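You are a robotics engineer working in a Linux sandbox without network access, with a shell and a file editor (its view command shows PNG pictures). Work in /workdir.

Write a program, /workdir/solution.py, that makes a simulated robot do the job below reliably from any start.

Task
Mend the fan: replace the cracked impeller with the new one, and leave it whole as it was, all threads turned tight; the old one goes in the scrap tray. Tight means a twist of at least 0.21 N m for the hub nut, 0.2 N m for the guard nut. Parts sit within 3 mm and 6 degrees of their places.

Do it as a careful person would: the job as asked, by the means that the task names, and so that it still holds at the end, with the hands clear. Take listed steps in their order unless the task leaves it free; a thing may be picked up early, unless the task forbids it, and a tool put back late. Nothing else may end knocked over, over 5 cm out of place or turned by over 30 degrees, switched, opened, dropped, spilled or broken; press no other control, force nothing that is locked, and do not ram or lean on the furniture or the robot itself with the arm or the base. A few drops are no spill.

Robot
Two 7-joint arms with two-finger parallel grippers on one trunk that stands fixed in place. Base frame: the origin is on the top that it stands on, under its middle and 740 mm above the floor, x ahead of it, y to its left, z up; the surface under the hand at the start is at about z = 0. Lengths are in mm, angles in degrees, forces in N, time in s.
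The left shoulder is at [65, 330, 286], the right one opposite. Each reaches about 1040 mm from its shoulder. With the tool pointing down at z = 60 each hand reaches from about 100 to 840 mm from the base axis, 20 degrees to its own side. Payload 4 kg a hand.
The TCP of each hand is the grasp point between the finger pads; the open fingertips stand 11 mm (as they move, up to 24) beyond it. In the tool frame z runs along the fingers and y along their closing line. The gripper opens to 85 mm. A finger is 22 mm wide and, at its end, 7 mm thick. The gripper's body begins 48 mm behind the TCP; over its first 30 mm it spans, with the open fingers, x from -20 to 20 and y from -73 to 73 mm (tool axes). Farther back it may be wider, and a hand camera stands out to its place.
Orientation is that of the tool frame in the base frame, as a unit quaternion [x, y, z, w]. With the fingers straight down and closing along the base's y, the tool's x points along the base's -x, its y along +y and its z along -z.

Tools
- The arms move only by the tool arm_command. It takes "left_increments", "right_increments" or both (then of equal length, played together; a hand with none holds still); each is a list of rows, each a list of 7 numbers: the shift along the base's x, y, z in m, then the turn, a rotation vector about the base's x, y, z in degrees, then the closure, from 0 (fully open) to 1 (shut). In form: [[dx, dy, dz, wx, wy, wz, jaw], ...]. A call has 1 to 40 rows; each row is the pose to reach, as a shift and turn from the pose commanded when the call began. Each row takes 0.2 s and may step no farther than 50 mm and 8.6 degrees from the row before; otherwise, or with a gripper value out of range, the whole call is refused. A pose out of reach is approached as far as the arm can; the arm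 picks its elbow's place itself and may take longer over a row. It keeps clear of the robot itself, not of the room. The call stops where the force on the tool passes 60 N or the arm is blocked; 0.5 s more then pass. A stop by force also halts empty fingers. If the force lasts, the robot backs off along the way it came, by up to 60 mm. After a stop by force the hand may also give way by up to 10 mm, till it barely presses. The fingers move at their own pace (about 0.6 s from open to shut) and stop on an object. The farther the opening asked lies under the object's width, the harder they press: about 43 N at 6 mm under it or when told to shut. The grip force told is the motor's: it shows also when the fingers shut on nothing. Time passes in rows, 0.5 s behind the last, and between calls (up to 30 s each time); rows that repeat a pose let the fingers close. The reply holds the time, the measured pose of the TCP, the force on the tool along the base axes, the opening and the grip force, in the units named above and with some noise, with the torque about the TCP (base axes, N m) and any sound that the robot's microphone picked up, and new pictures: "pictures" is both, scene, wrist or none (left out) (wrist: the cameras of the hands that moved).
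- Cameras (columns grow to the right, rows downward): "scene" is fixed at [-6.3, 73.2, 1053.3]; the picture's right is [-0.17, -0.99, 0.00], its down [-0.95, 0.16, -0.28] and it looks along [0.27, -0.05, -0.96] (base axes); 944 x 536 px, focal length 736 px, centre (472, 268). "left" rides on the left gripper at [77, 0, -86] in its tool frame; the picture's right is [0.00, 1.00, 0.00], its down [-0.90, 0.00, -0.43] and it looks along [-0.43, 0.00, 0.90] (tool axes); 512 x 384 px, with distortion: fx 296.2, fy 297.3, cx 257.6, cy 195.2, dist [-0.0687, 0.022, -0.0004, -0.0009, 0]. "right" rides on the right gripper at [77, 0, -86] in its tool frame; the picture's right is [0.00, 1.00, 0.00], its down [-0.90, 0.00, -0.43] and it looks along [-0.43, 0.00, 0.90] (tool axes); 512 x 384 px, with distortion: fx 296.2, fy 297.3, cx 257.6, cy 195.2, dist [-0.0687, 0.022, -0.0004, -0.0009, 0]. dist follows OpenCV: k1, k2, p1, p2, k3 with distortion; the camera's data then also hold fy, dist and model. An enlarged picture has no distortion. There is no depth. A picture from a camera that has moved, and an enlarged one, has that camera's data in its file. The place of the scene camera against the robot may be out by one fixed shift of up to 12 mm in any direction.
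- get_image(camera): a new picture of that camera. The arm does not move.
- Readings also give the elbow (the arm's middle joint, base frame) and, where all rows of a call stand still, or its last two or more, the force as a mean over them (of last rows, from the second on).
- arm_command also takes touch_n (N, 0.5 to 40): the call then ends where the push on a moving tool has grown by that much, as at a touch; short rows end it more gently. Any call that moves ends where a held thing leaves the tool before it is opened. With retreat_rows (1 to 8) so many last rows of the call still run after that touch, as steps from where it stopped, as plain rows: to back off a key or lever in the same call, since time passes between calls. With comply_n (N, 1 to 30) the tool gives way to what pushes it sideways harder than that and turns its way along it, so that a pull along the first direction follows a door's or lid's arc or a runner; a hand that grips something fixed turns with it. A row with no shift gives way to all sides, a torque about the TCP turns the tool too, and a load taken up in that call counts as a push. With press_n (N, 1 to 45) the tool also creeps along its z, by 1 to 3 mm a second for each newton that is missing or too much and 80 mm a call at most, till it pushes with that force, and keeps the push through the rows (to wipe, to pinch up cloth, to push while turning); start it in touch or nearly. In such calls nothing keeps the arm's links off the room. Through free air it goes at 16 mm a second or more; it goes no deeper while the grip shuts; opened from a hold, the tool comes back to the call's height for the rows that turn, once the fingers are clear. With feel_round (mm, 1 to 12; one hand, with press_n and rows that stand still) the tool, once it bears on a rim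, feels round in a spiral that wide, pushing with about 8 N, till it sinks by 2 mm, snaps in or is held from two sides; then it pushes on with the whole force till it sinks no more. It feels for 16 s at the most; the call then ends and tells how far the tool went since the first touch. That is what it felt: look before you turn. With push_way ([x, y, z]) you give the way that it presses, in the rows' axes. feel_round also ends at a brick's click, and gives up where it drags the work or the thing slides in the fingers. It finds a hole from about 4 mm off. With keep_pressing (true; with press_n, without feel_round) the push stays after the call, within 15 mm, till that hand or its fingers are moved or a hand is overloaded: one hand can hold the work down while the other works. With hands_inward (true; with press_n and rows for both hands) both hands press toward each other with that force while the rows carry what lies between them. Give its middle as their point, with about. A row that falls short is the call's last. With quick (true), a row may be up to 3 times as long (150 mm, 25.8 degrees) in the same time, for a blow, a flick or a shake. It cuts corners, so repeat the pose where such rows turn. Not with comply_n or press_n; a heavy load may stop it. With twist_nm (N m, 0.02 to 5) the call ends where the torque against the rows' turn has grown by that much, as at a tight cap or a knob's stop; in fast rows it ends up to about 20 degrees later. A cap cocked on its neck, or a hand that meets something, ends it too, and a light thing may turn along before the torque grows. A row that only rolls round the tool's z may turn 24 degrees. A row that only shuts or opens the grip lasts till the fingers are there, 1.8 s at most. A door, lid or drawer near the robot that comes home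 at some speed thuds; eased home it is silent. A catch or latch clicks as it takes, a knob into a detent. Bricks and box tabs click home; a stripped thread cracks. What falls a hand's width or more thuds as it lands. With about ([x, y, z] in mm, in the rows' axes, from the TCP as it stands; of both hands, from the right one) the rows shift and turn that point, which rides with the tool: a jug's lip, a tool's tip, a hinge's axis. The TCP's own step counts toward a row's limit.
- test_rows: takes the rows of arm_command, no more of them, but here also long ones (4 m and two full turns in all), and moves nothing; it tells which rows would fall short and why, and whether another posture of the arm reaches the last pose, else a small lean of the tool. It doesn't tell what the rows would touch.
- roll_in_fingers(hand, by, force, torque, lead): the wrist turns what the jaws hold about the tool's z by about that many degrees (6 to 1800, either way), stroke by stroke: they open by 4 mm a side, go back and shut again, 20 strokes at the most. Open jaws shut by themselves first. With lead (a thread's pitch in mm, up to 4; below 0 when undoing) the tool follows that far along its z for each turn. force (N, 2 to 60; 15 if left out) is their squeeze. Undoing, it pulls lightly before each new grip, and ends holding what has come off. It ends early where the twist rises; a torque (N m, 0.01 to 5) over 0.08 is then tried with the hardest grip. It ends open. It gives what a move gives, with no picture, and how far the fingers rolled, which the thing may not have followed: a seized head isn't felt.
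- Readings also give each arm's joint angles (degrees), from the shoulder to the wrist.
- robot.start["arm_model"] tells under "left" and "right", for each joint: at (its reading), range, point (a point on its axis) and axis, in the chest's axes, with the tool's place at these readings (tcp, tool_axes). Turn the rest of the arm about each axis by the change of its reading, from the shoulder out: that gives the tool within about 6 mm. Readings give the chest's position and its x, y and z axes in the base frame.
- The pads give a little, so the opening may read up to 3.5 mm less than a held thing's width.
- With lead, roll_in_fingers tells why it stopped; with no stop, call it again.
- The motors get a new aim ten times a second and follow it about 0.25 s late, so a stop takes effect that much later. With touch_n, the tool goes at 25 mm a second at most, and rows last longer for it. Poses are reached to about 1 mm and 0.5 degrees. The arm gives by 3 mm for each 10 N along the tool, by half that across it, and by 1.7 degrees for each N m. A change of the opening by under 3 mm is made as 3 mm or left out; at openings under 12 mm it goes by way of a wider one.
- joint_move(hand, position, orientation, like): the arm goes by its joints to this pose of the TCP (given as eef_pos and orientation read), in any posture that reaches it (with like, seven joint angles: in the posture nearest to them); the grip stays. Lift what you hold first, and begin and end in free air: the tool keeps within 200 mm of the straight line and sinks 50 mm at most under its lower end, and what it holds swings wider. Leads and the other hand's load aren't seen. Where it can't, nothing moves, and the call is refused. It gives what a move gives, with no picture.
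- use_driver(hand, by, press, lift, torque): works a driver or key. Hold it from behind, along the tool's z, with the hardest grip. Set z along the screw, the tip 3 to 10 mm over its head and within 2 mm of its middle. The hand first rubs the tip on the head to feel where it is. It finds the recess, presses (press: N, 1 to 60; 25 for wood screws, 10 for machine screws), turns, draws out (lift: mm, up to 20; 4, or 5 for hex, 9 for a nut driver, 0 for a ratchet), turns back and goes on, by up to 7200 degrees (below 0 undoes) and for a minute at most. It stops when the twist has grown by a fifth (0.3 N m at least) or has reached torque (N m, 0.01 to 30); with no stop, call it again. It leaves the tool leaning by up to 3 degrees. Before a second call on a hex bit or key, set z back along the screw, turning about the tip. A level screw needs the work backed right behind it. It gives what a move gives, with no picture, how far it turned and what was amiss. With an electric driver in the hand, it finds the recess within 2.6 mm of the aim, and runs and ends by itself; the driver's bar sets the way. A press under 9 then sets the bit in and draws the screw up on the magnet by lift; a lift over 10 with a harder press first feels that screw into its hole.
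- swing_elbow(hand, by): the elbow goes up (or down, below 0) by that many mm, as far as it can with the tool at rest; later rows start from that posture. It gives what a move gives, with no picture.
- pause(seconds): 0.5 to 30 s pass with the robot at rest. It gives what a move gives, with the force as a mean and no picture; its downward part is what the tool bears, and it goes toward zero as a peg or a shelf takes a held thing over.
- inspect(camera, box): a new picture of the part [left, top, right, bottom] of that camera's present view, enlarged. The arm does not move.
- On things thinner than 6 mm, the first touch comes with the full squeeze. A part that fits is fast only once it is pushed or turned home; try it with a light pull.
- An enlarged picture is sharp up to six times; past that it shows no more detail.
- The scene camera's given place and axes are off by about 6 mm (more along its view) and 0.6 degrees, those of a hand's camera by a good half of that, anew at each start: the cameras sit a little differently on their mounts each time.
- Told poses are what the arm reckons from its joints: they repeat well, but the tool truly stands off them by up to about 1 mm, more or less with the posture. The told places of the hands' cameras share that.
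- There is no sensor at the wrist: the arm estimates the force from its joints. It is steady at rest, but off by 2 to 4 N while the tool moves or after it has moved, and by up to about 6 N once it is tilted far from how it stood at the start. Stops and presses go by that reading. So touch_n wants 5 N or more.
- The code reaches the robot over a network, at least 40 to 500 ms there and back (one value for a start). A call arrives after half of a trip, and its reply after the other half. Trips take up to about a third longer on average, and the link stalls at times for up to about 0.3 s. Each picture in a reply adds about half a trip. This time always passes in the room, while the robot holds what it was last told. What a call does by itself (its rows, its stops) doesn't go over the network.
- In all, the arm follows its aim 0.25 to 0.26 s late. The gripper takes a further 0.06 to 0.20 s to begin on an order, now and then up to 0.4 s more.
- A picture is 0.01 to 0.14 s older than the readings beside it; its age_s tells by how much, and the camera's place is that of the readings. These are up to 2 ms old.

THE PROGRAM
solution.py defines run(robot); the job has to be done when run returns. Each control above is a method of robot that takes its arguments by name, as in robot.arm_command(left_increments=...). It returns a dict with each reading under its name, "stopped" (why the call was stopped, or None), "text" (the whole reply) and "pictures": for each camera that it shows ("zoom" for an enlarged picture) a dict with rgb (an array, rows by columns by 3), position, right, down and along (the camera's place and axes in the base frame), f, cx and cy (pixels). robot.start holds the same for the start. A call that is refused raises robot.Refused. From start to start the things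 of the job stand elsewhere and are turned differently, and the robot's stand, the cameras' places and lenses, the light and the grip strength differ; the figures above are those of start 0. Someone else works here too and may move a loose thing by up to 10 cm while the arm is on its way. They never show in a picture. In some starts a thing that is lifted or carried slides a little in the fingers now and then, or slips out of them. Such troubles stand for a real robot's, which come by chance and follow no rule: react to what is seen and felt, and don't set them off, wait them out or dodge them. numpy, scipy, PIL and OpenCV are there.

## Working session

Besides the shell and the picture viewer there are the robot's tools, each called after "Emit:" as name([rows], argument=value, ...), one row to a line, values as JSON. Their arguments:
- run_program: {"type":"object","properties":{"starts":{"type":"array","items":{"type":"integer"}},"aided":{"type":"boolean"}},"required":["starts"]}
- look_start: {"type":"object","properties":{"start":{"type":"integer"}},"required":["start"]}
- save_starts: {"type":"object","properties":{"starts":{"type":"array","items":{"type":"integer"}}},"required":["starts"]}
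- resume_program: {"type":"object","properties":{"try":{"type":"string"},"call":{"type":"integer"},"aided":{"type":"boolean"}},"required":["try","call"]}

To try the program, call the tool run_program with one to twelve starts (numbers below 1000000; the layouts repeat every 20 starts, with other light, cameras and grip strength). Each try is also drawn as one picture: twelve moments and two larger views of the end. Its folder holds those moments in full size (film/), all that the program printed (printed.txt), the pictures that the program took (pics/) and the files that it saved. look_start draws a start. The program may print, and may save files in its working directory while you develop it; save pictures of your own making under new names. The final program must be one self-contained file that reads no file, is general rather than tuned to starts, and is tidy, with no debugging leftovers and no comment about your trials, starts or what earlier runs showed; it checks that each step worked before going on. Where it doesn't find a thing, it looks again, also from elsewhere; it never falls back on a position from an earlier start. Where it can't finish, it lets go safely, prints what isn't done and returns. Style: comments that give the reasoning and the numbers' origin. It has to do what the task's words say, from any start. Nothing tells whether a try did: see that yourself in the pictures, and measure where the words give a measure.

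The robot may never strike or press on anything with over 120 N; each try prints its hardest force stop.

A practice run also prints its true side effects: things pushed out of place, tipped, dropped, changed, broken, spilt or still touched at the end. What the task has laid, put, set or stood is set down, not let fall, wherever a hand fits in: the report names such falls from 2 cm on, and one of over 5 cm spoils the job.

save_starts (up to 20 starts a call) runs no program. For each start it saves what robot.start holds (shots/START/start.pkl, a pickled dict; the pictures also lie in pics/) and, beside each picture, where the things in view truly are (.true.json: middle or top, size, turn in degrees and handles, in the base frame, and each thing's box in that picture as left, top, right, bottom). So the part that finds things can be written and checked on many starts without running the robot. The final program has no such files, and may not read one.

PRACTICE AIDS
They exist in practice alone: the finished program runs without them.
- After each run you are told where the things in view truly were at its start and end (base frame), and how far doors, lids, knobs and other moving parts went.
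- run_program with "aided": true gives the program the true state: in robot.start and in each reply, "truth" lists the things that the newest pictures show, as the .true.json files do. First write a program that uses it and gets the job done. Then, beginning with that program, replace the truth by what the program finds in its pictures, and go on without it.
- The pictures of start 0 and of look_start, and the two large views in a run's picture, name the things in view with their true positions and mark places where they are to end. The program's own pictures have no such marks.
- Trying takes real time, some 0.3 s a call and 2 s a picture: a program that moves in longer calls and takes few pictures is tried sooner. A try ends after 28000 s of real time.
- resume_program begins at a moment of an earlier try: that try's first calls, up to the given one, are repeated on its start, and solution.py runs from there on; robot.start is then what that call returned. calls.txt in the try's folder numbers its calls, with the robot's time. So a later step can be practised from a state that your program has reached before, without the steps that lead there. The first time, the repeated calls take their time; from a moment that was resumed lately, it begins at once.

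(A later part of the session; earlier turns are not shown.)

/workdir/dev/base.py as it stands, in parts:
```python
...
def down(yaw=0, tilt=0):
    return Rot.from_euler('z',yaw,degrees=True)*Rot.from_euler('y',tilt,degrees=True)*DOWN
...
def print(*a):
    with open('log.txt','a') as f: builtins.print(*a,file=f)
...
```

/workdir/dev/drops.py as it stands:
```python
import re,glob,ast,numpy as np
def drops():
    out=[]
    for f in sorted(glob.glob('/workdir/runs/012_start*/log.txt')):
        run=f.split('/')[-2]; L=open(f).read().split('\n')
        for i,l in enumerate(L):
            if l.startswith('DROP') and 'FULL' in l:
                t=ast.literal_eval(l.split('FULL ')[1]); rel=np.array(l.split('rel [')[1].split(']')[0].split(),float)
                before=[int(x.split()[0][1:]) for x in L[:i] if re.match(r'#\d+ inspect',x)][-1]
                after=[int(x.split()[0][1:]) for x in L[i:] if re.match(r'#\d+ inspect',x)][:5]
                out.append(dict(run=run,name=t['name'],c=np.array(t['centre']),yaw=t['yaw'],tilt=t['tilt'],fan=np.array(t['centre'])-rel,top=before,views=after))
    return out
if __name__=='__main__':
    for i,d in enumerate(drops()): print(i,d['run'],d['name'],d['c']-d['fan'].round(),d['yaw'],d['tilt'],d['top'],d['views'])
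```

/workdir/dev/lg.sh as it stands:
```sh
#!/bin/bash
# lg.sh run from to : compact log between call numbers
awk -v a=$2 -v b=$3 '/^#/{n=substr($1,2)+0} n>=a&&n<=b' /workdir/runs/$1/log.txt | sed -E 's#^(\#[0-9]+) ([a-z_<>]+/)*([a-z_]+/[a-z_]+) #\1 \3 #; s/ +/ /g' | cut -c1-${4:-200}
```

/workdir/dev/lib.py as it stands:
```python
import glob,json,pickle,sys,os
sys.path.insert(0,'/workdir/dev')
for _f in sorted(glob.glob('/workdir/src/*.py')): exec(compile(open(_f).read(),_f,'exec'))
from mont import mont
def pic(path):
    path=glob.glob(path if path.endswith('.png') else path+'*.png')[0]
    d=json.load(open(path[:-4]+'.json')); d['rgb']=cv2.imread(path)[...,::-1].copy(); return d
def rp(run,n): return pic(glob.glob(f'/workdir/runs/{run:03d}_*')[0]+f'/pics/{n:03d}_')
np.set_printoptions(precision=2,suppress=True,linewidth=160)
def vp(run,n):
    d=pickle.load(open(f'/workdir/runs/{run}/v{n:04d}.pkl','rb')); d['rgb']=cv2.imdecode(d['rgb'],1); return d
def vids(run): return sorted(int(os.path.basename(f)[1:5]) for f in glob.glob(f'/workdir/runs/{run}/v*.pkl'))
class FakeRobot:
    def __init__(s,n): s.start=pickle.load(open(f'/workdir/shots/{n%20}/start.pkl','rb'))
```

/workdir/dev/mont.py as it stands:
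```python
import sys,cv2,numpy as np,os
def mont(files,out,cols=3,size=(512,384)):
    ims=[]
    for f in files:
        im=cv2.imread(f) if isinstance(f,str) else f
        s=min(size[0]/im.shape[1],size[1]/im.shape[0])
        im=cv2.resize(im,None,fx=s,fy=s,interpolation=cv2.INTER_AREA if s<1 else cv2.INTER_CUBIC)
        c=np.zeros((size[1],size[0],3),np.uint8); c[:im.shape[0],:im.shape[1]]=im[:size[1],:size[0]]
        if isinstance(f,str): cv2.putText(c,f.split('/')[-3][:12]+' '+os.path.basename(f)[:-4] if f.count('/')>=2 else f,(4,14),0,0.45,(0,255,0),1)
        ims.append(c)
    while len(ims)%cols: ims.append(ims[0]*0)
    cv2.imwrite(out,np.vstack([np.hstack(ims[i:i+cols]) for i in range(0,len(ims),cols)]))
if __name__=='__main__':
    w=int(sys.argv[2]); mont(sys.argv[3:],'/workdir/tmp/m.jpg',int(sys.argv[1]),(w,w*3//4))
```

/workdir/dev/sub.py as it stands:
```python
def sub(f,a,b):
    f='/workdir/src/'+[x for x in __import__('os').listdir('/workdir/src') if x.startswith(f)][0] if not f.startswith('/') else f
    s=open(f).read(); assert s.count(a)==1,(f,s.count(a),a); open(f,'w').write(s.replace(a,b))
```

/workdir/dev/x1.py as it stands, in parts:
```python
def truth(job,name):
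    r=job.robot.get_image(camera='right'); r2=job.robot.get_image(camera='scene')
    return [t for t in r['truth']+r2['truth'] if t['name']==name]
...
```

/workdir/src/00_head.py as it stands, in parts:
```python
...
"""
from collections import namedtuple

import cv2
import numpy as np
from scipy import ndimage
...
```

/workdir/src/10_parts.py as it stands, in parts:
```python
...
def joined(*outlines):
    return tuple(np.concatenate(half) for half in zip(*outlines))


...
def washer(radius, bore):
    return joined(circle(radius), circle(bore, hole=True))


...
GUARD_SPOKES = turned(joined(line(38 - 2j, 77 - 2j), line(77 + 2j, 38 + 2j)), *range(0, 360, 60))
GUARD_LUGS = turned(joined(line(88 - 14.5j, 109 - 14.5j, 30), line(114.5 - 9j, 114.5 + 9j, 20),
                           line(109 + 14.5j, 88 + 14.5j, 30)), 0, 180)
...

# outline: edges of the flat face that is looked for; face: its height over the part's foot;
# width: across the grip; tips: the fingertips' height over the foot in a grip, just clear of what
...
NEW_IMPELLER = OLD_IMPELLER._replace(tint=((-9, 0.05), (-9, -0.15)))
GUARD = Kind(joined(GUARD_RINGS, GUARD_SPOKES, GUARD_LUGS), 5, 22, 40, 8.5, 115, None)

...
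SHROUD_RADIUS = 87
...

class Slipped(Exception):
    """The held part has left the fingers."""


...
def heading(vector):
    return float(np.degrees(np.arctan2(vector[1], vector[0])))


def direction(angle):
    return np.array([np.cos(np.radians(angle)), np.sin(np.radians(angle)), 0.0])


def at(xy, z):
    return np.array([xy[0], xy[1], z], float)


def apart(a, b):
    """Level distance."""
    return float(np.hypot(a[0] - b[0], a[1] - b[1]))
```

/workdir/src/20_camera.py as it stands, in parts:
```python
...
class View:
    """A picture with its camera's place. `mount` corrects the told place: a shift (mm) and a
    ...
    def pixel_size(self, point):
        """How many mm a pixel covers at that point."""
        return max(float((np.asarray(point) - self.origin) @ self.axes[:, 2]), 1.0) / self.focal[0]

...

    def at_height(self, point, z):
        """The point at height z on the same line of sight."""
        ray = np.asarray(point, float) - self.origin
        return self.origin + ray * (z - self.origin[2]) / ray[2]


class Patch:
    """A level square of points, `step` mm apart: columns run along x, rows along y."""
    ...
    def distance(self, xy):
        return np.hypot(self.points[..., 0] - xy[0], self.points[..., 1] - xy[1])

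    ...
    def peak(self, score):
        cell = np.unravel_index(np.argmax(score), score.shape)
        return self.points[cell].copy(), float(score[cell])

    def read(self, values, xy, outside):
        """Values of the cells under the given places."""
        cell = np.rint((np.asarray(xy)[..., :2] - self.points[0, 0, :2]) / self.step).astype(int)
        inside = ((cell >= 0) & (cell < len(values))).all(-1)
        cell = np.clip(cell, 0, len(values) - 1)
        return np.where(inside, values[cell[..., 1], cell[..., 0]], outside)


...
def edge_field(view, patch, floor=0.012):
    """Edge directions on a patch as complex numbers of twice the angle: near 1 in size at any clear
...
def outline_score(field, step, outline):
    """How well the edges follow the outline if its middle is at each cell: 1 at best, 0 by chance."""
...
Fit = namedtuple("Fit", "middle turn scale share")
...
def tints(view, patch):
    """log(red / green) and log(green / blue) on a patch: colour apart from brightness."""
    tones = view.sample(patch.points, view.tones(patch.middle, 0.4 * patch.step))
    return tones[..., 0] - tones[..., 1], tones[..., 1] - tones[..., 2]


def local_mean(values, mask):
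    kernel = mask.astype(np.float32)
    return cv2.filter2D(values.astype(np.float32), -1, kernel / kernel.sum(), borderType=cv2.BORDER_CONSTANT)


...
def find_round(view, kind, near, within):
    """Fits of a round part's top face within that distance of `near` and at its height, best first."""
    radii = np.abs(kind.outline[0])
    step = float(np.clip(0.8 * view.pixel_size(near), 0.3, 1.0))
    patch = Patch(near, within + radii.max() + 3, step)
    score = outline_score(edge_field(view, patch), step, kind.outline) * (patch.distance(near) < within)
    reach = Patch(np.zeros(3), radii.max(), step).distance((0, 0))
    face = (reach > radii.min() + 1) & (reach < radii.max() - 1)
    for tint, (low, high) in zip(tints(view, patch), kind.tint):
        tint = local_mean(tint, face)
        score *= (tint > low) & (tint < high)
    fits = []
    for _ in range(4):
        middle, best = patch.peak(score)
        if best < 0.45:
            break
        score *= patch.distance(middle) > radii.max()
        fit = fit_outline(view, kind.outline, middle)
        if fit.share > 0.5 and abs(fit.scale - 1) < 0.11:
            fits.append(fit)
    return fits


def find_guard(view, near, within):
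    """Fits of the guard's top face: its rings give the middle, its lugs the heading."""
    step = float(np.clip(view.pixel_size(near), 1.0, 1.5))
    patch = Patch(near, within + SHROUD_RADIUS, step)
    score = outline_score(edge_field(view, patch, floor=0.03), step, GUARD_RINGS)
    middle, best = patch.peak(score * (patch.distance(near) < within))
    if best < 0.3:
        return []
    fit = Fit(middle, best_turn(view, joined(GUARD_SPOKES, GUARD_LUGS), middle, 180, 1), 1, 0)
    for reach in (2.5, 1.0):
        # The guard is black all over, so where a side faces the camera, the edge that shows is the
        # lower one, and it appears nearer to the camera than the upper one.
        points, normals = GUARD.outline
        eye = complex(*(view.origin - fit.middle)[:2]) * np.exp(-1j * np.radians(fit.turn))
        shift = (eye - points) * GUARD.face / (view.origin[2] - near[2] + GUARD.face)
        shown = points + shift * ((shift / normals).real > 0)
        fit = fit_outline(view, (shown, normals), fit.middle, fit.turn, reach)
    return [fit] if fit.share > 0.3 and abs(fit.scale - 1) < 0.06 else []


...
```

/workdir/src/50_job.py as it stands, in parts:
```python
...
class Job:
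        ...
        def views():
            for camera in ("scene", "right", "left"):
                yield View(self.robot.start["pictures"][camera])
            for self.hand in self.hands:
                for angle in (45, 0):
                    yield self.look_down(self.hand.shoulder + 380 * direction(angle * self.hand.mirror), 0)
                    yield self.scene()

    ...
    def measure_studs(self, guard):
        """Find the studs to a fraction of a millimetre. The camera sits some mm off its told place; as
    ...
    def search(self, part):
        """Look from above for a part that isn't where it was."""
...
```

View /workdir/tmp/m.jpg

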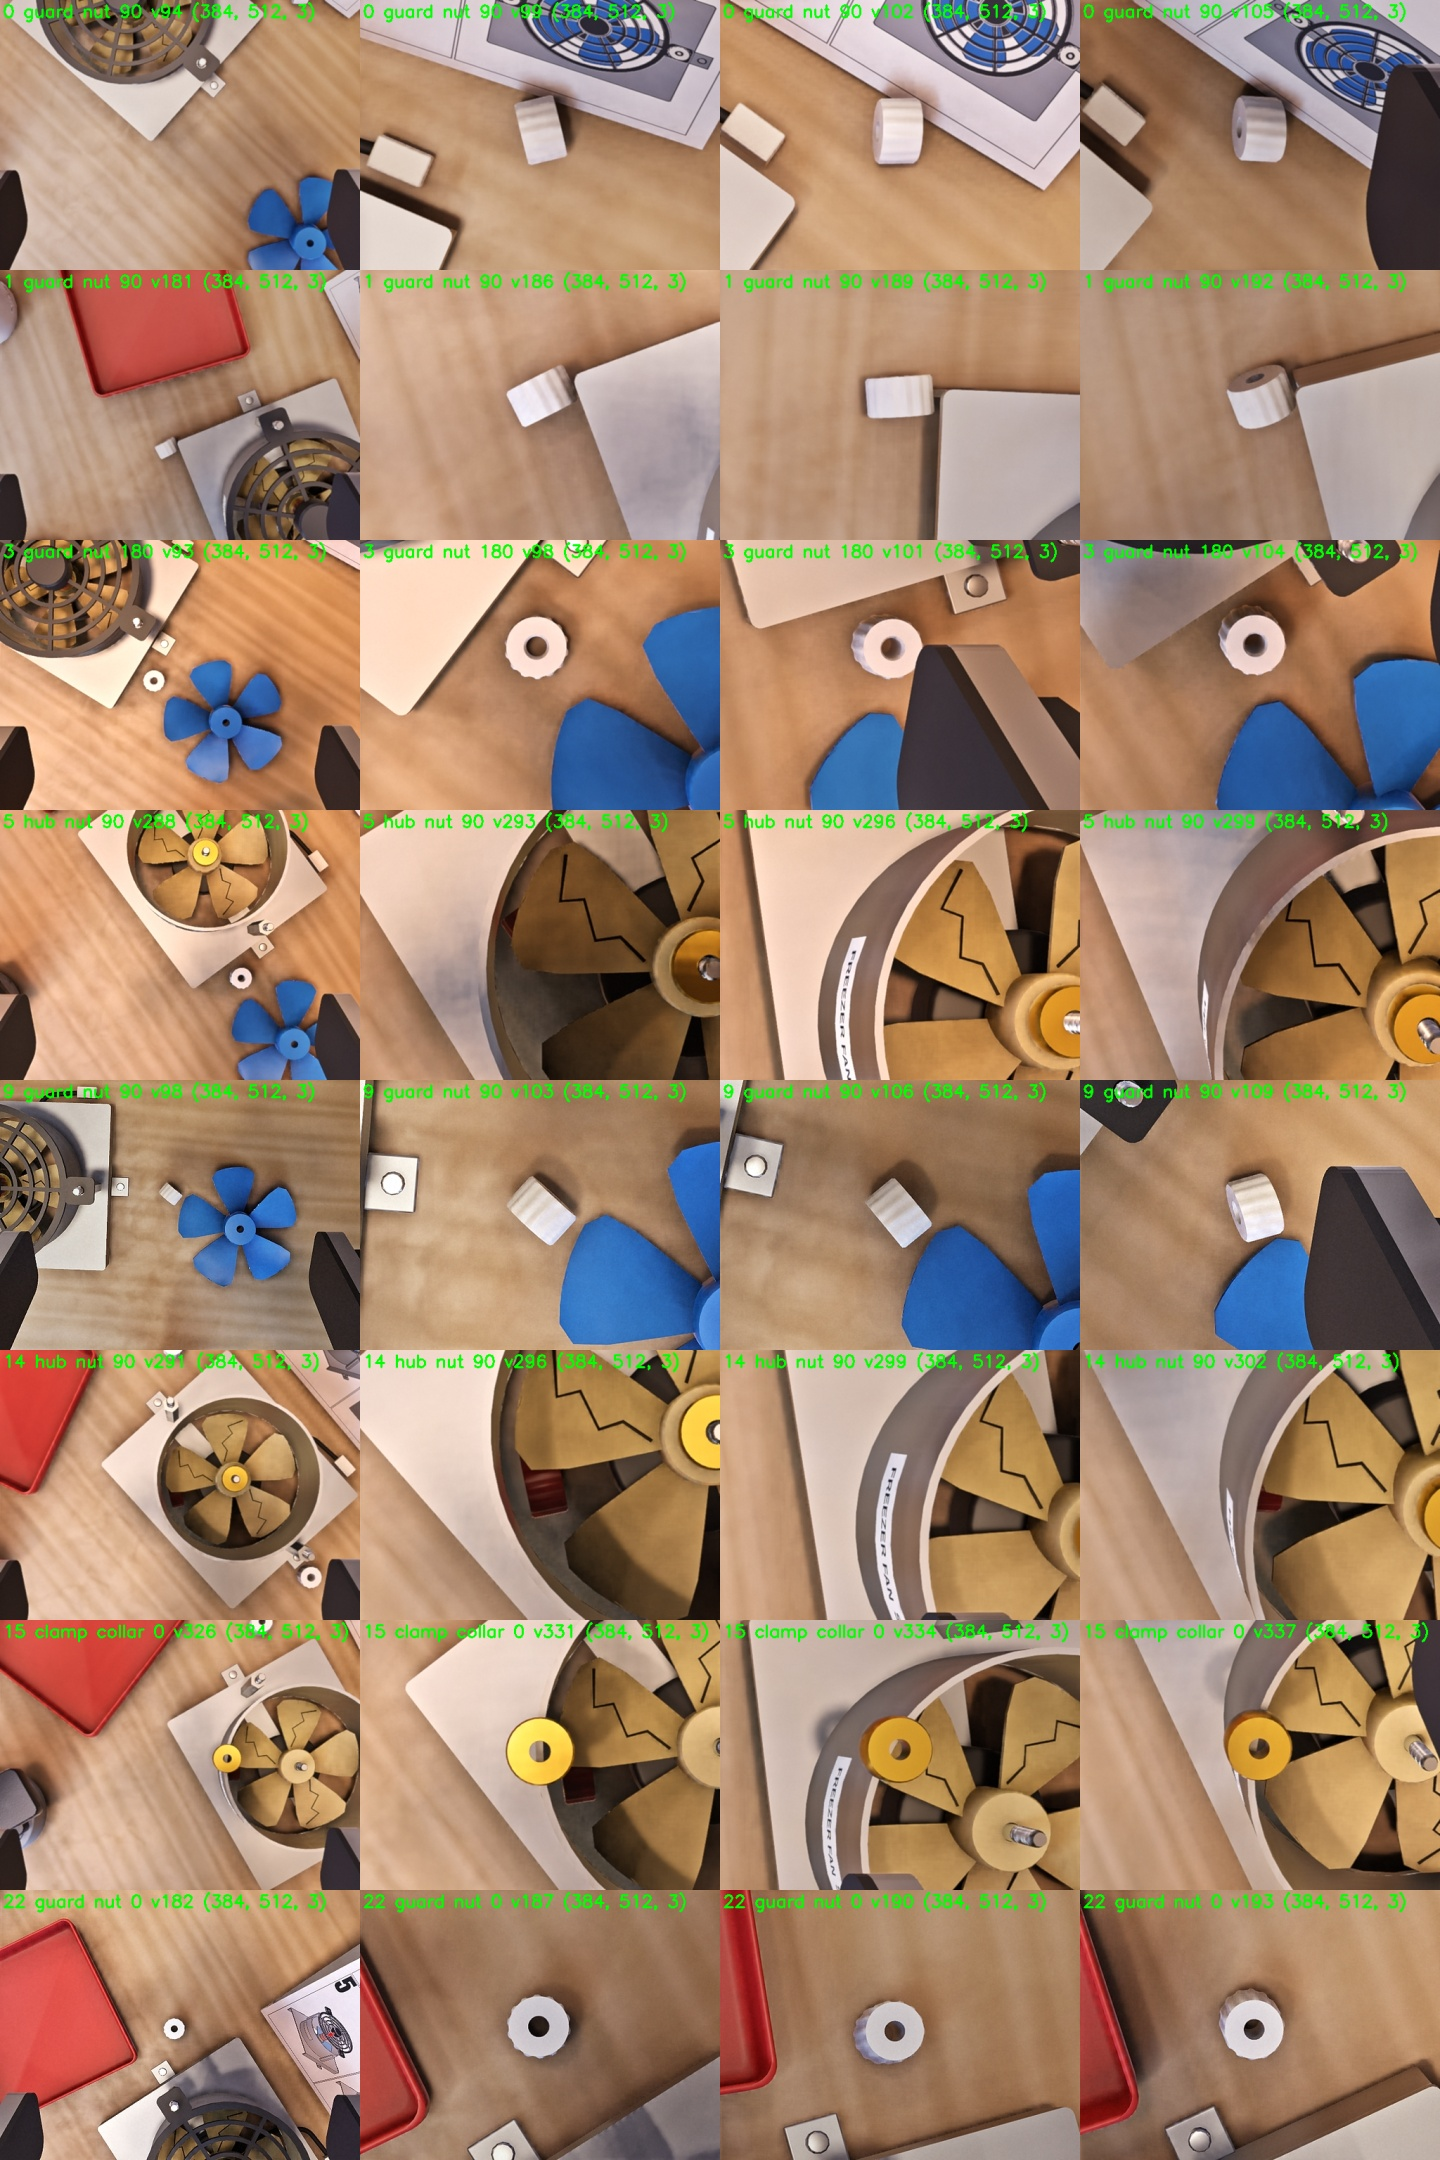

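```bash
cd /workdir; for r in 011_start15 011_start17; do for n in $(grep "left the tool" runs/$r/log.txt | cut -d' ' -f1 | tr -d '#'); do echo "--- $r $n"; dev/lg.sh $r $((n-5)) $((n+3)) 170 | grep -v "^>>\|== " ; done; done
```

```text
--- 011_start15 92
#87 settle/move t185.4 p[325.5 -119.3 138.5] e[0.32 0.06 68.24] F[0.8 -1.1 0.7] Tz 0.14 w36.0 g0.1 q[79 25 55 121 -28 47 -118] 
#88 regrip/set_opening t186.5 p[325.7 -119.5 138.6] e[0.22 0.13 68.24] F[3.0 -1.7 0.3] Tz 0.13 w25.2 g43.3 q[79 25 55 121 -28 47 -118] 
#89 stroke/roll t191.8 p[325.4 -119.0 142.6] e[0.02 0.23 8.49] F[0.8 0.3 -0.8] Tz -0.01 w25.2 g42.6 q[-1 27 -53 118 29 47 118] 
#90 unscrew/move t192.8 p[325.6 -119.0 144.4] e[0.02 0.23 8.26] F[0.7 0.3 0.2] Tz 0.02 w25.2 g42.6 q[-1 27 -53 118 29 48 118] 
#91 travel/move t193.8 p[325.1 -119.5 168.2] e[0.02 0.23 8.26] F[1.8 -0.2 -0.7] Tz 0.04 w25.2 g42.4 q[-4 25 -56 116 26 52 121] 
#92 travel/glide t198.3 p[376.0 -270.7 168.2] e[0.21 0.15 -126.1] F[0.3 -0.3 0.6] Tz 0.1 w0.0 g32.6 q[-7 14 -21 120 7 46 35] STOP stopped in row 19 (right hand): the held
 !! travel Slipped 
 !! set_down Slipped 
 !! lay_aside Slipped 
#93 handle/set_opening t199.9 p[376.0 -270.7 168.3] e[0.31 0.1 -126.0] F[1.1 -0.2 0.5] Tz 0.1 w84.8 g0.0 q[-7 14 -21 120 7 46 35] 
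#94 get_image {'camera': 'right'}
 TRUE new impeller (301.0, -253.0, 14.0) 88.0 0
 TRUE guard nut (432.0, -289.0, 8.0) -135.0 180
#95 look_down/move t203.0 p[375.1 -270.8 410.5] e[0.0 0.26 -126.0] F[1.9 0.2 -1.3] Tz 0.09 w84.8 g0.1 q[-10 1 -21 86 0 92 43] 
--- 011_start15 435
#430 settle/move t778.9 p[325.2 -424.7 26.1] e[0.17 0.38 160.55] F[-1.7 -0.4 0.3] Tz 0.05 w41.2 g0.1 q[-19 31 0 137 -2 10 2] 
#431 settle/move t779.9 p[325.9 -423.8 26.4] e[-0.09 -0.13 159.96] F[0.3 -0.4 1.4] Tz 0.12 w41.2 g0.1 q[-19 31 0 137 -2 11 2] 
#432 grip/set_opening t781.2 p[326.0 -423.9 27.3] e[-0.09 -0.13 159.96] F[0.4 -1.2 1.0] Tz 0.06 w26.8 g42.8 q[-19 31 0 137 -2 11 2] 
#433 inspect {'camera': 'right', 'box': [185, 211, 327, 318]}
#434 travel/move t783.6 p[325.9 -423.6 167.3] e[-0.09 -0.13 159.96] F[0.7 -1.3 -0.6] Tz 0.02 w26.8 g42.6 q[-17 8 2 127 0 44 0] 
#435 travel/glide t786.2 p[335.1 -145.4 166.2] e[0.08 -0.14 -146.39] F[0.5 -0.6 0.6] Tz -0.01 w0.0 g22.9 q[16 15 -20 118 7 46 -8] STOP stopped in row 9 (right hand): the 
 !! travel Slipped 
 !! slip_on Slipped 
#436 handle/set_opening t787.8 p[335.5 -145.4 166.4] e[0.11 -0.03 -146.54] F[0.0 -0.6 0.6] Tz -0.02 w84.8 g0.1 q[16 15 -20 118 7 46 -8] 
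#437 get_image {'camera': 'right'}
 TRUE hub nut (341.0, -214.0, 8.0) -171.0 0
#438 look_down/move t790.9 p[334.9 -146.0 411.1] e[0.14 0.08 -146.54] F[0.7 -0.9 -0.8] Tz 0.07 w84.8 g0.0 q[14 3 -20 84 1 92 -1] 
--- 011_start17 169
#164 unscrew/move t329.8 p[325.2 30.4 144.8] e[0.16 0.2 24.01] F[0.9 -0.3 0.9] Tz -0.21 w25.2 g44.7 q[19 41 -55 98 38 60 116] 
#165 travel/move t330.7 p[325.1 30.3 169.7] e[0.14 0.09 24.01] F[1.3 1.5 -0.9] Tz -0.24 w25.2 g44.5 q[18 39 -56 96 36 64 117] 
#166 travel/glide t335.0 p[190.8 140.4 169.5] e[-0.11 0.23 -105.11] F[-0.2 0.5 0.0] Tz -0.24 w25.2 g44.5 q[61 33 -21 89 13 59 -10] 
#167 travel/move t335.9 p[190.7 140.7 180.1] e[-0.11 0.23 -104.95] F[1.3 1.1 -0.7] Tz -0.24 w25.2 g44.8 q[60 32 -21 88 12 60 -10] 
#168 travel/swing t337.7 p[189.4 140.2 180.1] e[0.34 -0.12 -105.53] F[0.0 0.4 -0.6] Tz -0.17 w25.2 g44.7 q[73 30 -1 89 1 60 -1] 
#169 travel/move t338.9 p[189.8 140.2 115.1] e[0.34 -0.12 -105.53] F[1.1 0.5 0.2] Tz -0.09 w0.0 g33.8 q[73 36 -1 93 1 50 -1] STOP stopped in row 3 (right hand): the held 
 !! travel Slipped 
 !! set_down Slipped 
 !! lay_aside Slipped 
#170 handle/set_opening t340.3 p[189.8 140.2 115.0] e[0.34 -0.12 -105.53] F[1.1 0.5 0.1] Tz -0.1 w85.3 g0.0 q[73 36 -1 93 1 50 -1] 
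#171 get_image {'camera': 'right'}
 TRUE guard nut (190.0, 156.0, 13.0) -4.0 90
#172 look_down/move t343.7 p[189.6 139.5 409.7] e[-0.18 0.14 -105.53] F[-0.1 0.8 -0.9] Tz -0.24 w85.3 g0.1 q[72 24 -4 55 1 99 -1] 
```

```bash
cd /workdir; grep -A1 "^==" tmp/truth.txt | grep -v "^--" | awk '/^==/{printf "%s ",$2} !/^==/{print $0}' | cut -c1-50 > /tmp/a; python3 - <<'E'
import re
cur=None;D={}
for l in open('/workdir/tmp/truth.txt'):
    if l.startswith('=='): cur=int(l.split()[1]); D[cur]={}
    else:
        m=re.match(r'\s+(.*?) \[(.*?)\] \[(.*?)\] (-?\d+)',l); D[cur].setdefault(m[1],[]).append((m[2],m[4]))
for k,d in D.items(): print(k,'fan',d['fan guard'][0][0],'| new',d.get('new impeller',[['?']])[0][0],'| tray',d.get('scrap tray',[['?']])[0],'| leaf',d.get('freezer fan leaflet',[['?']])[0])
E
```

```text
0 fan 325, 80, 111 | new 210, -241, 14 | tray ('275, 341, 14', '-101') | leaf ('583, 31, 133', '-90')
1 fan 325, -20, 111 | new 262, -351, 14 | tray ('260, 261, 14', '-96') | leaf ('573, 2, 133', '-85')
2 fan 325, -20, 111 | new 301, -285, 14 | tray ('272, 234, 14', '-65') | leaf ('614, -32, 133', '-86')
3 fan 325, -20, 111 | new 315, -259, 14 | tray ('228, 241, 14', '-97') | leaf ('567, -103, 133', '-89')
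4 fan 325, 80, 111 | new 194, -154, 14 | tray ('345, 325, 14', '-98') | leaf ('590, -41, 133', '-81')
5 fan 325, -20, 111 | new 384, -245, 14 | tray ('337, 254, 14', '-97') | leaf ('621, -61, 133', '-91')
6 fan 325, -20, 111 | new 199, -261, 14 | tray ('263, 273, 14', '-90') | leaf ('579, 32, 133', '-90')
7 fan 275, 30, 111 | new 279, -300, 14 | tray ('246, 304, 14', '-99') | leaf ('533, 41, 133', '-86')
8 fan 325, -70, 111 | new 209, -372, 14 | tray ('279, 194, 14', '-83') | leaf ('582, 2, 133', '-97')
9 fan 325, -320, 111 | new 159, -589, 14 | tray ('443, -46, 14', '-94') | leaf ('585, -425, 133', '-90')
10 fan 325, -20, 111 | new 282, -257, 14 | tray ('296, 241, 14', '-86') | leaf ('613, -99, 133', '-87')
11 fan 275, -70, 111 | new 290, -351, 14 | tray ('336, 218, 14', '-93') | leaf ('573, -69, 133', '-90')
12 fan 325, -120, 111 | new 282, -397, 14 | tray ['?'] | leaf ('608, -169, 133', '-95')
13 fan 275, -570, 111 | new 67, -749, 14 | tray ['?'] | leaf ['?']
14 fan 325, -120, 111 | new 363, -375, 14 | tray ['?'] | leaf ('570, -40, 133', '-92')
15 fan 325, -20, 111 | new 302, -253, 14 | tray ('367, 221, 14', '-94') | leaf ('613, -53, 133', '-93')
16 fan 325, -120, 111 | new 292, -424, 14 | tray ['?'] | leaf ('599, -13, 133', '-91')
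17 fan 325, -70, 111 | new 249, -334, 14 | tray ('347, 180, 14', '-99') | leaf ('595, -45, 133', '-88')
18 fan 325, 30, 111 | new 327, -230, 14 | tray ('243, 319, 14', '-94') | leaf ('591, -37, 133', '-80')
19 fan 325, -20, 111 | new 369, -281, 14 | tray ('243, 247, 14', '-93') | leaf ('622, -57, 133', '-89')
```

```bash
cd /workdir; cp -r src tmp/src_v1; grep -n "measure_studs" runs/012_start1/log.txt | head -3 | cut -c1-200; cat > dev/mounts.py <<'E'
from lib import *
import re
M={}
for f in sorted(glob.glob('/workdir/runs/01[12]_start*/log.txt')):
    run=f.split('/')[-2]; L=open(f).read().split('\n')
    ids=iter([int(x.split()[0][1:]) for x in L if re.match(r'#\d+ inspect',x)])
    l=[x for x in L if x.startswith('>> measure_studs')][0]
    m=re.search(r'Fit\(\[(.*?)\] t(\S+)',l); g=Fit(np.array(m[1].split(),float),float(m[2]),1,1)
    class H:
        twist=0
        def look_closely(s,*a): return View(vp(run,next(ids)))
        def __getattr__(s,n): return lambda *a,**k:0
    j=Job.__new__(Job); j.hand=H(); s=j.measure_studs(g); M[run]=j.hand.mount; print(run,j.hand.mount,s)
pickle.dump(M,open('/workdir/tmp/mounts.pkl','wb'))
E
cd dev; python3 mounts.py
```

```text
21:>> measure_studs [, Fit([326.92 -15.89 105.  ] t90.09 s1.021 sh0.69)]
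22:#6 survey/measure_studs/glide t18.5 p[326.8 -15.7 409.8] e[0.0 -0.23 -180.0] F[-2.8 -1.5 -0.5] Tz 0.04 w85.3 g0.0 q[64 13 20 72 -5 94 -44]  
23:#7 survey/measure_studs/move t20.9 p[326.2 -15.8 225.0] e[0.0 -0.11 -180.0] F[-0.8 0.0 -0.6] Tz 0.09 w85.3 g0.1 q[65 19 20 100 -7 62 -41]  
011_start0 [ 3.53  2.21 -7.21  0.32 -0.13  0.1 ] [array([324.57, -20.19, 105.  ]), array([324.69, 179.8 , 105.  ])]
011_start13 [-4.95  2.83  7.16 -0.15  0.16  0.14] [array([ 275.39, -670.24,  105.  ]), array([ 275.45, -470.06,  105.  ])]
011_start15 [ 2.75 -0.25 -2.47 -0.15 -0.19 -0.28] [array([ 325.44, -119.39,  105.  ]), array([325.17,  80.82, 105.  ])]
011_start17 [-1.94  2.63 -3.8  -0.14  0.2   0.18] [array([ 325.51, -170.03,  105.  ]), array([325.56,  30.24, 105.  ])]
011_start2 [-1.43  0.8  -1.96 -0.21  0.    0.28] [array([ 324.93, -119.65,  105.  ]), array([324.48,  80.44, 105.  ])]
011_start8 [-1.65  3.58  1.65 -0.3  -0.27  0.01] [array([ 325.06, -169.95,  105.  ]), array([324.95,  30.18, 105.  ])]
012_start1 [ 0.32  3.04  3.06 -0.    0.12  0.14] [array([ 325.18, -119.75,  105.  ]), array([324.95,  80.18, 105.  ])]
012_start10 [ 0.3   6.72 -5.3  -0.51  0.3   0.14] [array([ 325.16, -119.73,  105.  ]), array([325.12,  80.23, 105.  ])]
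012_start11 [-1.87 -3.8  -3.37  0.08 -0.11 -0.07] [array([ 274.86, -170.17,  105.  ]), array([275.04,  29.92, 105.  ])]
012_start12 [ 2.13  1.48 -9.9  -0.07 -0.36 -0.01] [array([ 325.01, -220.55,  105.  ]), array([325.21, -20.71, 105.  ])]
012_start14 [ 1.55  1.48  0.17  0.03 -0.13  0.4 ] [array([ 325.44, -220.03,  105.  ]), array([325.56, -19.82, 105.  ])]
012_start16 [-0.4   1.7  -5.76  0.19  0.33 -0.02] [array([ 325.01, -220.13,  105.  ]), array([325.16, -20.25, 105.  ])]
012_start18 [ 0.61  1.36 -0.96 -0.   -0.11  0.14] [array([325.02, -69.83, 105.  ]), array([325.09, 130.1 , 105.  ])]
012_start2 [-1.16  1.54 -1.82  0.07 -0.09  0.24] [array([ 325.05, -119.57,  105.  ]), array([324.5 ,  80.37, 105.  ])]
012_start3 [-2.87  1.79 -4.22  0.    0.28 -0.5 ] [array([ 324.62, -120.64,  105.  ]), array([324.84,  79.17, 105.  ])]
012_start5 [-4.71  4.74 -6.7   0.12 -0.1  -0.08] [array([ 324.86, -119.49,  105.  ]), array([324.27,  80.19, 105.  ])]
012_start6 [ 1.22  0.23  1.71 -0.05  0.11  0.24] [array([ 325.07, -119.8 ,  105.  ]), array([325.04,  79.89, 105.  ])]
012_start7 [ 0.83  0.95 -4.44 -0.12  0.1  -0.13] [array([275.57, -70.3 , 105.  ]), array([275.31, 129.6 , 105.  ])]
```

```bash
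cd /workdir; python3 - <<'E'
import sys; sys.path.insert(0,'dev')
from sub import sub
sub('00','from collections import namedtuple\n','from collections import namedtuple\nfrom dataclasses import dataclass, replace\nfrom itertools import product\n')
s=open('src/10_parts.py').read()
a=s.index('# outline: edges of the flat face'); b=s.index('class Slipped')
s=s[:a]+'''
@dataclass(frozen=True, eq=False)
class Kind:
    radius: float       # of the round face that is looked for
    face: float         # that face's height over the part's foot
    height: float
    width: float        # across the grip
    tips: float         # the fingertips' height over the foot in a grip, just clear of what is under them
    span: float         # greatest radius
    tint: tuple         # ranges of log(red / green) and log(green / blue)
    tight: float = 0.0  # N m, from the task; 0 for a part with no thread

    @property
    def small(self):
        """A plain cylinder, which may come to rest on its side or upside down."""
        return self.span < 20


GUARD_NUT = Kind(12.25, 16, 16, 26, 3.5, 13, ((-0.25, 0.25), (-0.35, 0.35)), tight=0.2)
HUB_NUT = Kind(13.25, 15, 15, 27.5, 3, 14, ((0.35, 9), (-0.5, 0.5)), tight=0.21)
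COLLAR = Kind(13.25, 10, 10, 27.5, 2, 14, ((-0.1, 0.5), (0.3, 9)))
OLD_IMPELLER = Kind(18.25, 28, 28, 37.5, 18.5, 76, ((-0.15, 0.35), (-0.1, 0.8)))
NEW_IMPELLER = replace(OLD_IMPELLER, tint=((-9, 0.05), (-9, -0.15)))
GUARD = Kind(85.5, 5, 22, 40, 8.5, 115, ((-9, 9), (-9, 9)))
BORE, COUNTERSINK = 4.25, 5.4               # radii of a bore at a part's top and at its underside

# Heights of the parts' feet in the whole fan, and of the tips of the pins that they slide over.
IMPELLER_Z, COLLAR_Z, HUB_NUT_Z, SHAFT_TIP = 34.0, 62.0, 72.0, 86.0
GUARD_Z, GUARD_NUT_Z, STUD_TIP = 100.0, 105.0, 119.0
PLATE_Z, PLATE_HALF = 20.0, (115, 100)      # the base plate, along and across the line of the studs
SHROUD_RADII = (80, 83)                     # the shroud is open down to the bench
MOTOR_RADIUS, MOTOR_TOP = 37, 30
PITCH = 1.25                                # all three threads are right-handed M8
TRAY_HALF, TRAY_RIM, TRAY_FLOOR = 95, 28.0, 4.0
UP = np.array([0.0, 0.0, 1.0])


class Part:
    """A loose part as last known: `foot` is the middle of its underside, `axis` points from there to
    its top, and `turn` is its heading."""

    def __init__(self, name, kind, foot, turn=0.0):
        self.name, self.kind = name, kind
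        self.foot, self.axis, self.turn = np.array(foot, float), UP, turn

    @property
    def face(self):
        return self.foot + self.kind.face * self.axis


'''+s[b:]
s=s.replace('''def at(xy, z):''','''def unit(vectors):
    return vectors / np.linalg.norm(vectors, axis=-1, keepdims=True)


def at(xy, z):''')
open('src/10_parts.py','w').write(s)
sub('20','''    radii = np.abs(kind.outline[0])
''','''    outline = washer(kind.radius, BORE)
''')
s=open('src/20_camera.py').read()
s=s.replace('radii.max()','kind.radius').replace('radii.min()','BORE').replace('kind.outline','outline').replace('within + SHROUD_RADIUS','within + GUARD.radius + 2').replace('GUARD.outline','joined(GUARD_RINGS, GUARD_SPOKES, GUARD_LUGS)')
s=s.replace('''    def at_height(self, point, z):
        """The point at height z on the same line of sight."""
        ray = np.asarray(point, float) - self.origin
        return self.origin + ray * (z - self.origin[2]) / ray[2]
''','''    def at_height(self, points, z):
        """The points at height z on the same lines of sight."""
        rays = np.asarray(points, float) - self.origin
        return self.origin + rays * (z - self.origin[2]) / rays[..., 2:]
''')
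open('src/20_camera.py','w').write(s)
E
cat > src/25_fallen.py <<'E'

# ---------------------------------------------------------------- finding a part in any pose

def axis_grid(kind, step=14):
    """Evenly spread ways that a part's axis may point; the flat parts can only lean."""
    return np.array([np.cos(np.radians(lean)) * UP + np.sin(np.radians(lean)) * direction(turn)
                     for lean in np.arange(0, 181 if kind.small else 71, step)
                     for turn in np.linspace(0, 360, int(360 / step * np.sin(np.radians(lean))) + 1, endpoint=False)])


def silhouettes(view, kind, anchors, axes, z):
    """What shows of a part in each of these poses, cast along the lines of sight onto the level z.
    A small part's anchor is its middle, a flat part's the middle of its face. The squares of the
    normals are as long as the bits of edge that they stand for."""
    sight = unit(view.origin - anchors + 1e-3)
    facing = (sight * axes).sum(-1, keepdims=True)
    toward = unit(sight - facing * axes)
    anchors, axes, toward, side, top = (v[:, None] for v in (anchors, axes, toward, np.cross(axes, toward), facing > 0))

    def arc(radius, height, count, extent=360):
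        angles = np.radians(extent * ((np.arange(count)[:, None] + 0.5) / count - 0.5))
        return (anchors + height * axes + radius * (np.cos(angles) * toward + np.sin(angles) * side),
                radius * np.radians(extent / count) * (np.cos(angles) * side - np.sin(angles) * toward))

    if kind.small:
        near, radius = np.where(top, 0.5, -0.5) * kind.height, kind.radius + 0.3
        flank = np.linspace(-0.4, 0.4, 5)[:, None] * kind.height * axes
        pieces = [arc(radius, near, 32), arc(np.where(top, BORE, COUNTERSINK), near, 14), arc(radius, -near, 14, 160)]
        pieces += [(anchors + sign * radius * side + flank, np.repeat(0.2 * kind.height * axes, 5, 1)) for sign in (-1, 1)]
    else:
        pieces = [arc(radius, 0, 30) for radius in (np.ravel(GUARD_RADII) if kind is GUARD else (kind.radius, BORE))]
    points, steps = (np.concatenate(half, 1) for half in zip(*pieces))
    points, ends = (view.at_height(p, z) @ [1, 1j, 0] for p in (points, points + steps))
    lengths = np.abs(ends - points) + 1e-6
    return points, 1j * (ends - points) / np.sqrt(lengths * lengths.mean(1, keepdims=True))


def soft_edges(view, patch, blur):
    """The edge field, spread by `blur` mm so that a rough pose scores too."""
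    field = edge_field(view, patch, floor=0.025)
    sigma = blur / patch.step
    spread = ndimage.gaussian_filter(field.real, sigma) + 1j * ndimage.gaussian_filter(field.imag, sigma)
    return spread * np.hypot(1, 0.5 * sigma)


def guess_places(view, kind, z):
    """Where one picture may show the part, in any pose, with its anchor near height z: (score, place)s."""
    middle = view.at_height(view.origin + view.axes @ [*(view.size / 2 - view.centre) / view.focal, 1], z)
    step = 2.0 if kind is GUARD else 1.2
    patch = Patch(middle, 0.55 * view.size[0] * view.pixel_size(middle), step)
    field = soft_edges(view, patch, 3.0 if kind is GUARD else 0.1)
    axes = axis_grid(kind)
    axes = axes[axes @ (view.origin - middle) > -0.1]
    score = np.zeros(field.shape)
    for points, normals in zip(*silhouettes(view, kind, middle + 0 * axes, axes, z)):
        score = np.maximum(score, outline_score(field, step, (points - complex(*middle[:2]), normals)))
    score *= has_tint(view, patch, kind)
    guesses = []
    for _ in range(4):
        place, best = patch.peak(score)
        score *= patch.distance(place) > 1.5 * kind.radius
        guesses.append((best, place))
    return guesses


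def fit_pose(views, kind, guess):
    """The pose, along the first view's line of sight through `guess`, that fits the best three views
    (the part may be hidden in the others): (score, foot, axis)."""
    rng = np.random.default_rng(0)
    step = 1.0 if kind is GUARD else 0.5
    patch = Patch(guess, kind.radius + 50, step)
    poses = np.array([[*views[0].at_height(guess, z), *axis] for z in np.arange(4, 135, 4) for axis in axis_grid(kind)
                      if abs(z - guess[2]) < 60])
    for blur in np.array([4, 2, 1, 0.5]) * step:
        fields = [soft_edges(view, patch, blur) for view in views]
        for _ in range(5):
            scores = []
            for view, field in zip(views, fields):
                points, normals = silhouettes(view, kind, poses[:, :3], poses[:, 3:], guess[2])
                under = patch.read(field, np.stack([points.real, points.imag], -1), 0)
                scores.append((under * normals.conj() ** 2).real.mean(1))
            scores = np.sort(scores, 0)[-3:].mean(0)
            # Keep the best poses, and try others close to them, some turned end for end.
            best = poses[np.argsort(-scores)[:20]]
            spread = blur * np.array([0.4, 0.4, 1, *[0.7 / kind.radius] * 3])
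            tries = np.repeat(best, 20, 0) + spread * rng.normal(size=(400, 6))
            tries[:, 3:] = unit(tries[:, 3:]) * (rng.choice([1, 1, -1], (400, 1)) if kind.small else 1)
            poses = np.vstack([best, tries])
    anchor, axis = best[0, :3], best[0, 3:]
    return float(scores.max()), anchor - (kind.height / 2 if kind.small else kind.face) * axis, axis

E
python3 - <<'E'
import sys; sys.path.insert(0,'/workdir/dev')
from sub import sub
sub('10','''GUARD_RINGS = joined(*[washer(*radii) for radii in ((36.2, 32), (52.2, 48), (68.2, 64), (85.5, 78.5))])''','''GUARD_RADII = ((36.2, 32), (52.2, 48), (68.2, 64), (85.5, 78.5))
GUARD_RINGS = joined(*[washer(*radii) for radii in GUARD_RADII])''')
sub('20','''    reach = Patch(np.zeros(3), kind.radius, step).distance((0, 0))
    face = (reach > BORE + 1) & (reach < kind.radius - 1)
    for tint, (low, high) in zip(tints(view, patch), kind.tint):
        tint = local_mean(tint, face)
        score *= (tint > low) & (tint < high)
''','''    score *= has_tint(view, patch, kind)
''')
sub('20','''# ---------------------------------------------------------------- finding things
''','''def has_tint(view, patch, kind):
    """The cells round which a face of this kind would have its colour."""
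    reach = Patch(np.zeros(3), kind.radius, patch.step).distance((0, 0))
    means = [local_mean(tint, (reach > BORE + 1) & (reach < 0.75 * kind.radius)) for tint in tints(view, patch)]
    return np.all([(mean > low) & (mean < high) for mean, (low, high) in zip(means, kind.tint)], 0)


# ---------------------------------------------------------------- finding things
''')
E
cat > dev/t5.py <<'E'
from lib import *
from drops import drops
import time
M=pickle.load(open('/workdir/tmp/mounts.pkl','rb'))
K={'guard nut':GUARD_NUT,'hub nut':HUB_NUT,'clamp collar':COLLAR,'cracked impeller':OLD_IMPELLER,'fan guard':GUARD}
D=drops(); sel=[int(a) for a in sys.argv[1:]] or range(len(D))
for i in sel:
    d=D[i]; k=K[d['name']]; top=View(vp(d['run'],d['top']),M[d['run']]); vs=[View(vp(d['run'],v),M[d['run']]) for v in d['views']]
    t=time.time(); G=sorted([g for z in (12,62,108) for g in guess_places(top,k,z)],key=lambda g:-g[0]); t1=time.time()-t
    isT=[apart(top.at_height(g[1],d['c'][2]),d['c'])<(8 if k.small else 18) for g in G]
    tr=[g for g,x in zip(G,isT) if x]; fa=[g for g,x in zip(G,isT) if not x]
    guess=vs[0].at_height(top.at_height(tr[0][1],d['c'][2]),tr[0][1][2]) if tr else d['c']+[1,-1,5]
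    t=time.time(); s,foot,ax=fit_pose(vs,k,guess); t2=time.time()-t
    print(i,d['name'],d['tilt'],'guess true %.2f'%(tr[0][0] if tr else 0),'false',[(round(g[0],2),*(top.at_height(g[1],10)-d['fan'])[:2].round().astype(int).tolist(),int(g[1][2])) for g in fa[:2]],'| fit %.2f'%s,'err',foot+ax*k.height/2-d['c'],'lean %.0f hd %.0f'%(np.degrees(np.arccos(ax[2])),heading(ax)),'t %.1f %.1f'%(t1,t2),flush=True)
E
cd dev; python3 -c "
from lib import *
p=vp('012_start1',102); print({k:v for k,v in p.items() if k!='rgb'})"; python3 t5.py
```

```text
{'position': array([ 306.4, -150. ,  519.9]), 'right': array([ 0.59, -0.81, -0.  ]), 'down': array([-0.81, -0.59,  0.  ]), 'along': array([-0.,  0., -1.]), 'f': 1725.8, 'cx': -95.7, 'cy': 669.3, 'age_s': 0.026, 'id': 102}
0 guard nut 90 guess true 0.00 false [(0.73, -43, -26, 62), (0.73, -41, 38, 12)] | fit 0.91 err [ 0.3  -0.63 -0.44] lean 91 hd -54 t 2.9 0.8
1 guard nut 90 guess true 0.81 false [(0.7, -45, 34, 108), (0.7, -1, 15, 12)] | fit 0.91 err [ 1.54  0.53 -0.36] lean 90 hd 97 t 2.9 0.7
2 fan guard 62 guess true 0.68 false [(0.49, 83, -272, 12), (0.49, 84, -263, 62)] | fit 0.72 err [-0.1   1.97 -0.19] lean 61 hd -72 t 0.9 1.6
3 guard nut 180 guess true 0.97 false [(0.72, -34, -24, 108), (0.69, -37, -24, 62)] | fit 0.91 err [ 1.29 -1.14 -2.02] lean 170 hd -45 t 2.6 0.7
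4 guard nut 0 guess true 0.97 false [(0.71, 19, 29, 62), (0.69, 16, 29, 12)] | fit 0.95 err [ 0.16  1.3  -1.1 ] lean 1 hd -40 t 2.6 0.6
5 hub nut 90 guess true 0.00 false [(0.63, -261, 30, 12), (0.62, -30, -45, 62)] | fit 0.44 err [-0.51  3.74 20.38] lean 105 hd -44 t 2.6 0.7
6 clamp collar 0 guess true 0.97 false [(0.69, 85, -37, 62), (0.69, 30, -39, 62)] | fit 1.00 err [ 0.6  -0.03 -0.79] lean 3 hd 71 t 2.9 0.8
7 cracked impeller 10 guess true 0.93 false [(0.82, 27, 143, 12), (0.79, -135, 144, 12)] | fit 0.96 err [ 1.84  2.45 -1.26] lean 10 hd 98 t 2.3 0.6
8 guard nut 180 guess true 0.97 false [(0.85, 40, -14, 12), (0.83, 41, -14, 62)] | fit 0.92 err [ 0.73 -0.55  0.34] lean 10 hd 148 t 2.9 0.8
9 guard nut 90 guess true 0.86 false [(0.77, 53, -20, 12), (0.76, -32, -21, 12)] | fit 0.95 err [ 0.03 -0.06  0.29] lean 91 hd -38 t 2.8 0.6
10 guard nut 0 guess true 0.94 false [(0.72, 21, 32, 108), (0.69, 125, -47, 62)] | fit 0.89 err [-0.05 -1.21  0.92] lean 3 hd 132 t 2.5 0.7
11 fan guard 0 guess true 0.68 false [(0.55, 154, -168, 12), (0.54, 155, -160, 62)] | fit 0.76 err [0.68 0.93 0.52] lean 4 hd 36 t 0.9 1.4
12 guard nut 180 guess true 0.97 false [(0.88, 116, -82, 12), (0.82, 114, -83, 62)] | fit 0.93 err [ 0.54 -0.13 -0.86] lean 1 hd 120 t 2.5 0.7
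13 guard nut 0 guess true 0.97 false [(0.71, -51, 30, 12), (0.69, 201, 124, 108)] | fit 0.93 err [0.92 0.62 0.44] lean 1 hd 167 t 2.5 0.7
14 hub nut 90 guess true 0.53 false [(0.62, -55, 22, 12), (0.52, -29, 207, 12)] | fit 0.52 err [-1.43  4.73 92.48] lean 111 hd -29 t 2.8 0.9
15 clamp collar 0 guess true 0.90 false [(0.73, -29, 60, 108), (0.71, -28, 61, 62)] | fit 0.95 err [ 0.12  0.46 -0.72] lean 4 hd -63 t 2.9 0.9
16 cracked impeller 51 guess true 0.77 false [(0.77, 110, -46, 62), (0.77, 60, 165, 12)] | fit 0.59 err [-1.62  5.27 18.11] lean 66 hd 78 t 2.2 0.6
17 guard nut 180 guess true 0.97 false [(0.78, 44, -13, 108), (0.77, -39, -2, 12)] | fit 0.95 err [-1.29 -1.02  1.36] lean 3 hd 11 t 2.6 0.6
18 guard nut 0 guess true 0.97 false [(0.8, -41, -10, 12), (0.77, -43, -10, 62)] | fit 0.91 err [-0.2  -0.95  0.92] lean 9 hd 95 t 2.5 0.7
19 guard nut 0 guess true 0.96 false [(0.69, -1, 14, 62), (0.69, -1, 15, 12)] | fit 0.94 err [ 0.08 -0.03 -1.37] lean 4 hd 142 t 2.6 0.7
20 fan guard 12 guess true 0.81 false [(0.5, 161, -259, 12), (0.48, 161, -273, 62)] | fit 0.84 err [-0.59  0.33  0.27] lean 12 hd -62 t 0.9 1.4
21 guard nut 0 guess true 0.97 false [(0.85, 116, -82, 12), (0.84, 111, -85, 108)] | fit 0.92 err [-2.01 -1.07  1.18] lean 1 hd -176 t 2.8 0.8
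22 guard nut 0 guess true 0.96 false [(0.81, 245, 97, 12), (0.76, 245, 96, 62)] | fit 0.92 err [-1.66 -2.52  0.4 ] lean 3 hd 51 t 3.0 0.8
23 hub nut 180 guess true 0.00 false [(0.52, -177, 184, 108), (0.51, -176, 183, 62)] | fit 0.43 err [-0.65 -0.46 -2.3 ] lean 92 hd 138 t 2.9 0.8
24 guard nut 0 guess true 0.96 false [(0.72, -34, 4, 62), (0.71, 52, -30, 62)] | fit 0.92 err [-0.24  0.01  0.53] lean 1 hd -104 t 2.8 0.7
25 guard nut 0 guess true 0.96 false [(0.71, -6, 103, 108), (0.71, 20, 99, 108)] | fit 0.94 err [-2.31  0.48  1.32] lean 2 hd -46 t 2.5 0.6
26 hub nut 171 guess true 0.62 false [(0.63, -26, -45, 12), (0.0, -305, -317, 12)] | fit 0.44 err [-4.14 11.91 24.37] lean 87 hd 139 t 2.6 0.8
27 guard nut 180 guess true 0.96 false [(0.84, 118, -83, 12), (0.79, 116, -82, 62)] | fit 0.91 err [ 1.95 -1.06 -1.47] lean 170 hd -50 t 2.7 0.8
28 guard nut 0 guess true 0.97 false [(0.72, 196, 195, 12), (0.69, 7, 84, 108)] | fit 0.91 err [1.41 0.27 0.55] lean 1 hd -18 t 3.2 0.9
29 fan guard 0 guess true 0.60 false [(0.51, 143, -89, 12), (0.48, 141, -71, 62)] | fit 0.78 err [ 0.61  0.1  -0.9 ] lean 2 hd 170 t 1.2 1.9
30 guard nut 90 guess true 0.88 false [(0.85, 115, -82, 12), (0.8, 113, -83, 62)] | fit 0.94 err [ 0.01 -1.59  2.39] lean 88 hd -95 t 3.4 0.8
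31 guard nut 0 guess true 0.78 false [(0.75, 37, 99, 62), (0.74, 37, 98, 108)] | fit 0.90 err [ 0.2  -1.12  1.3 ] lean 1 hd 18 t 3.2 0.8
```

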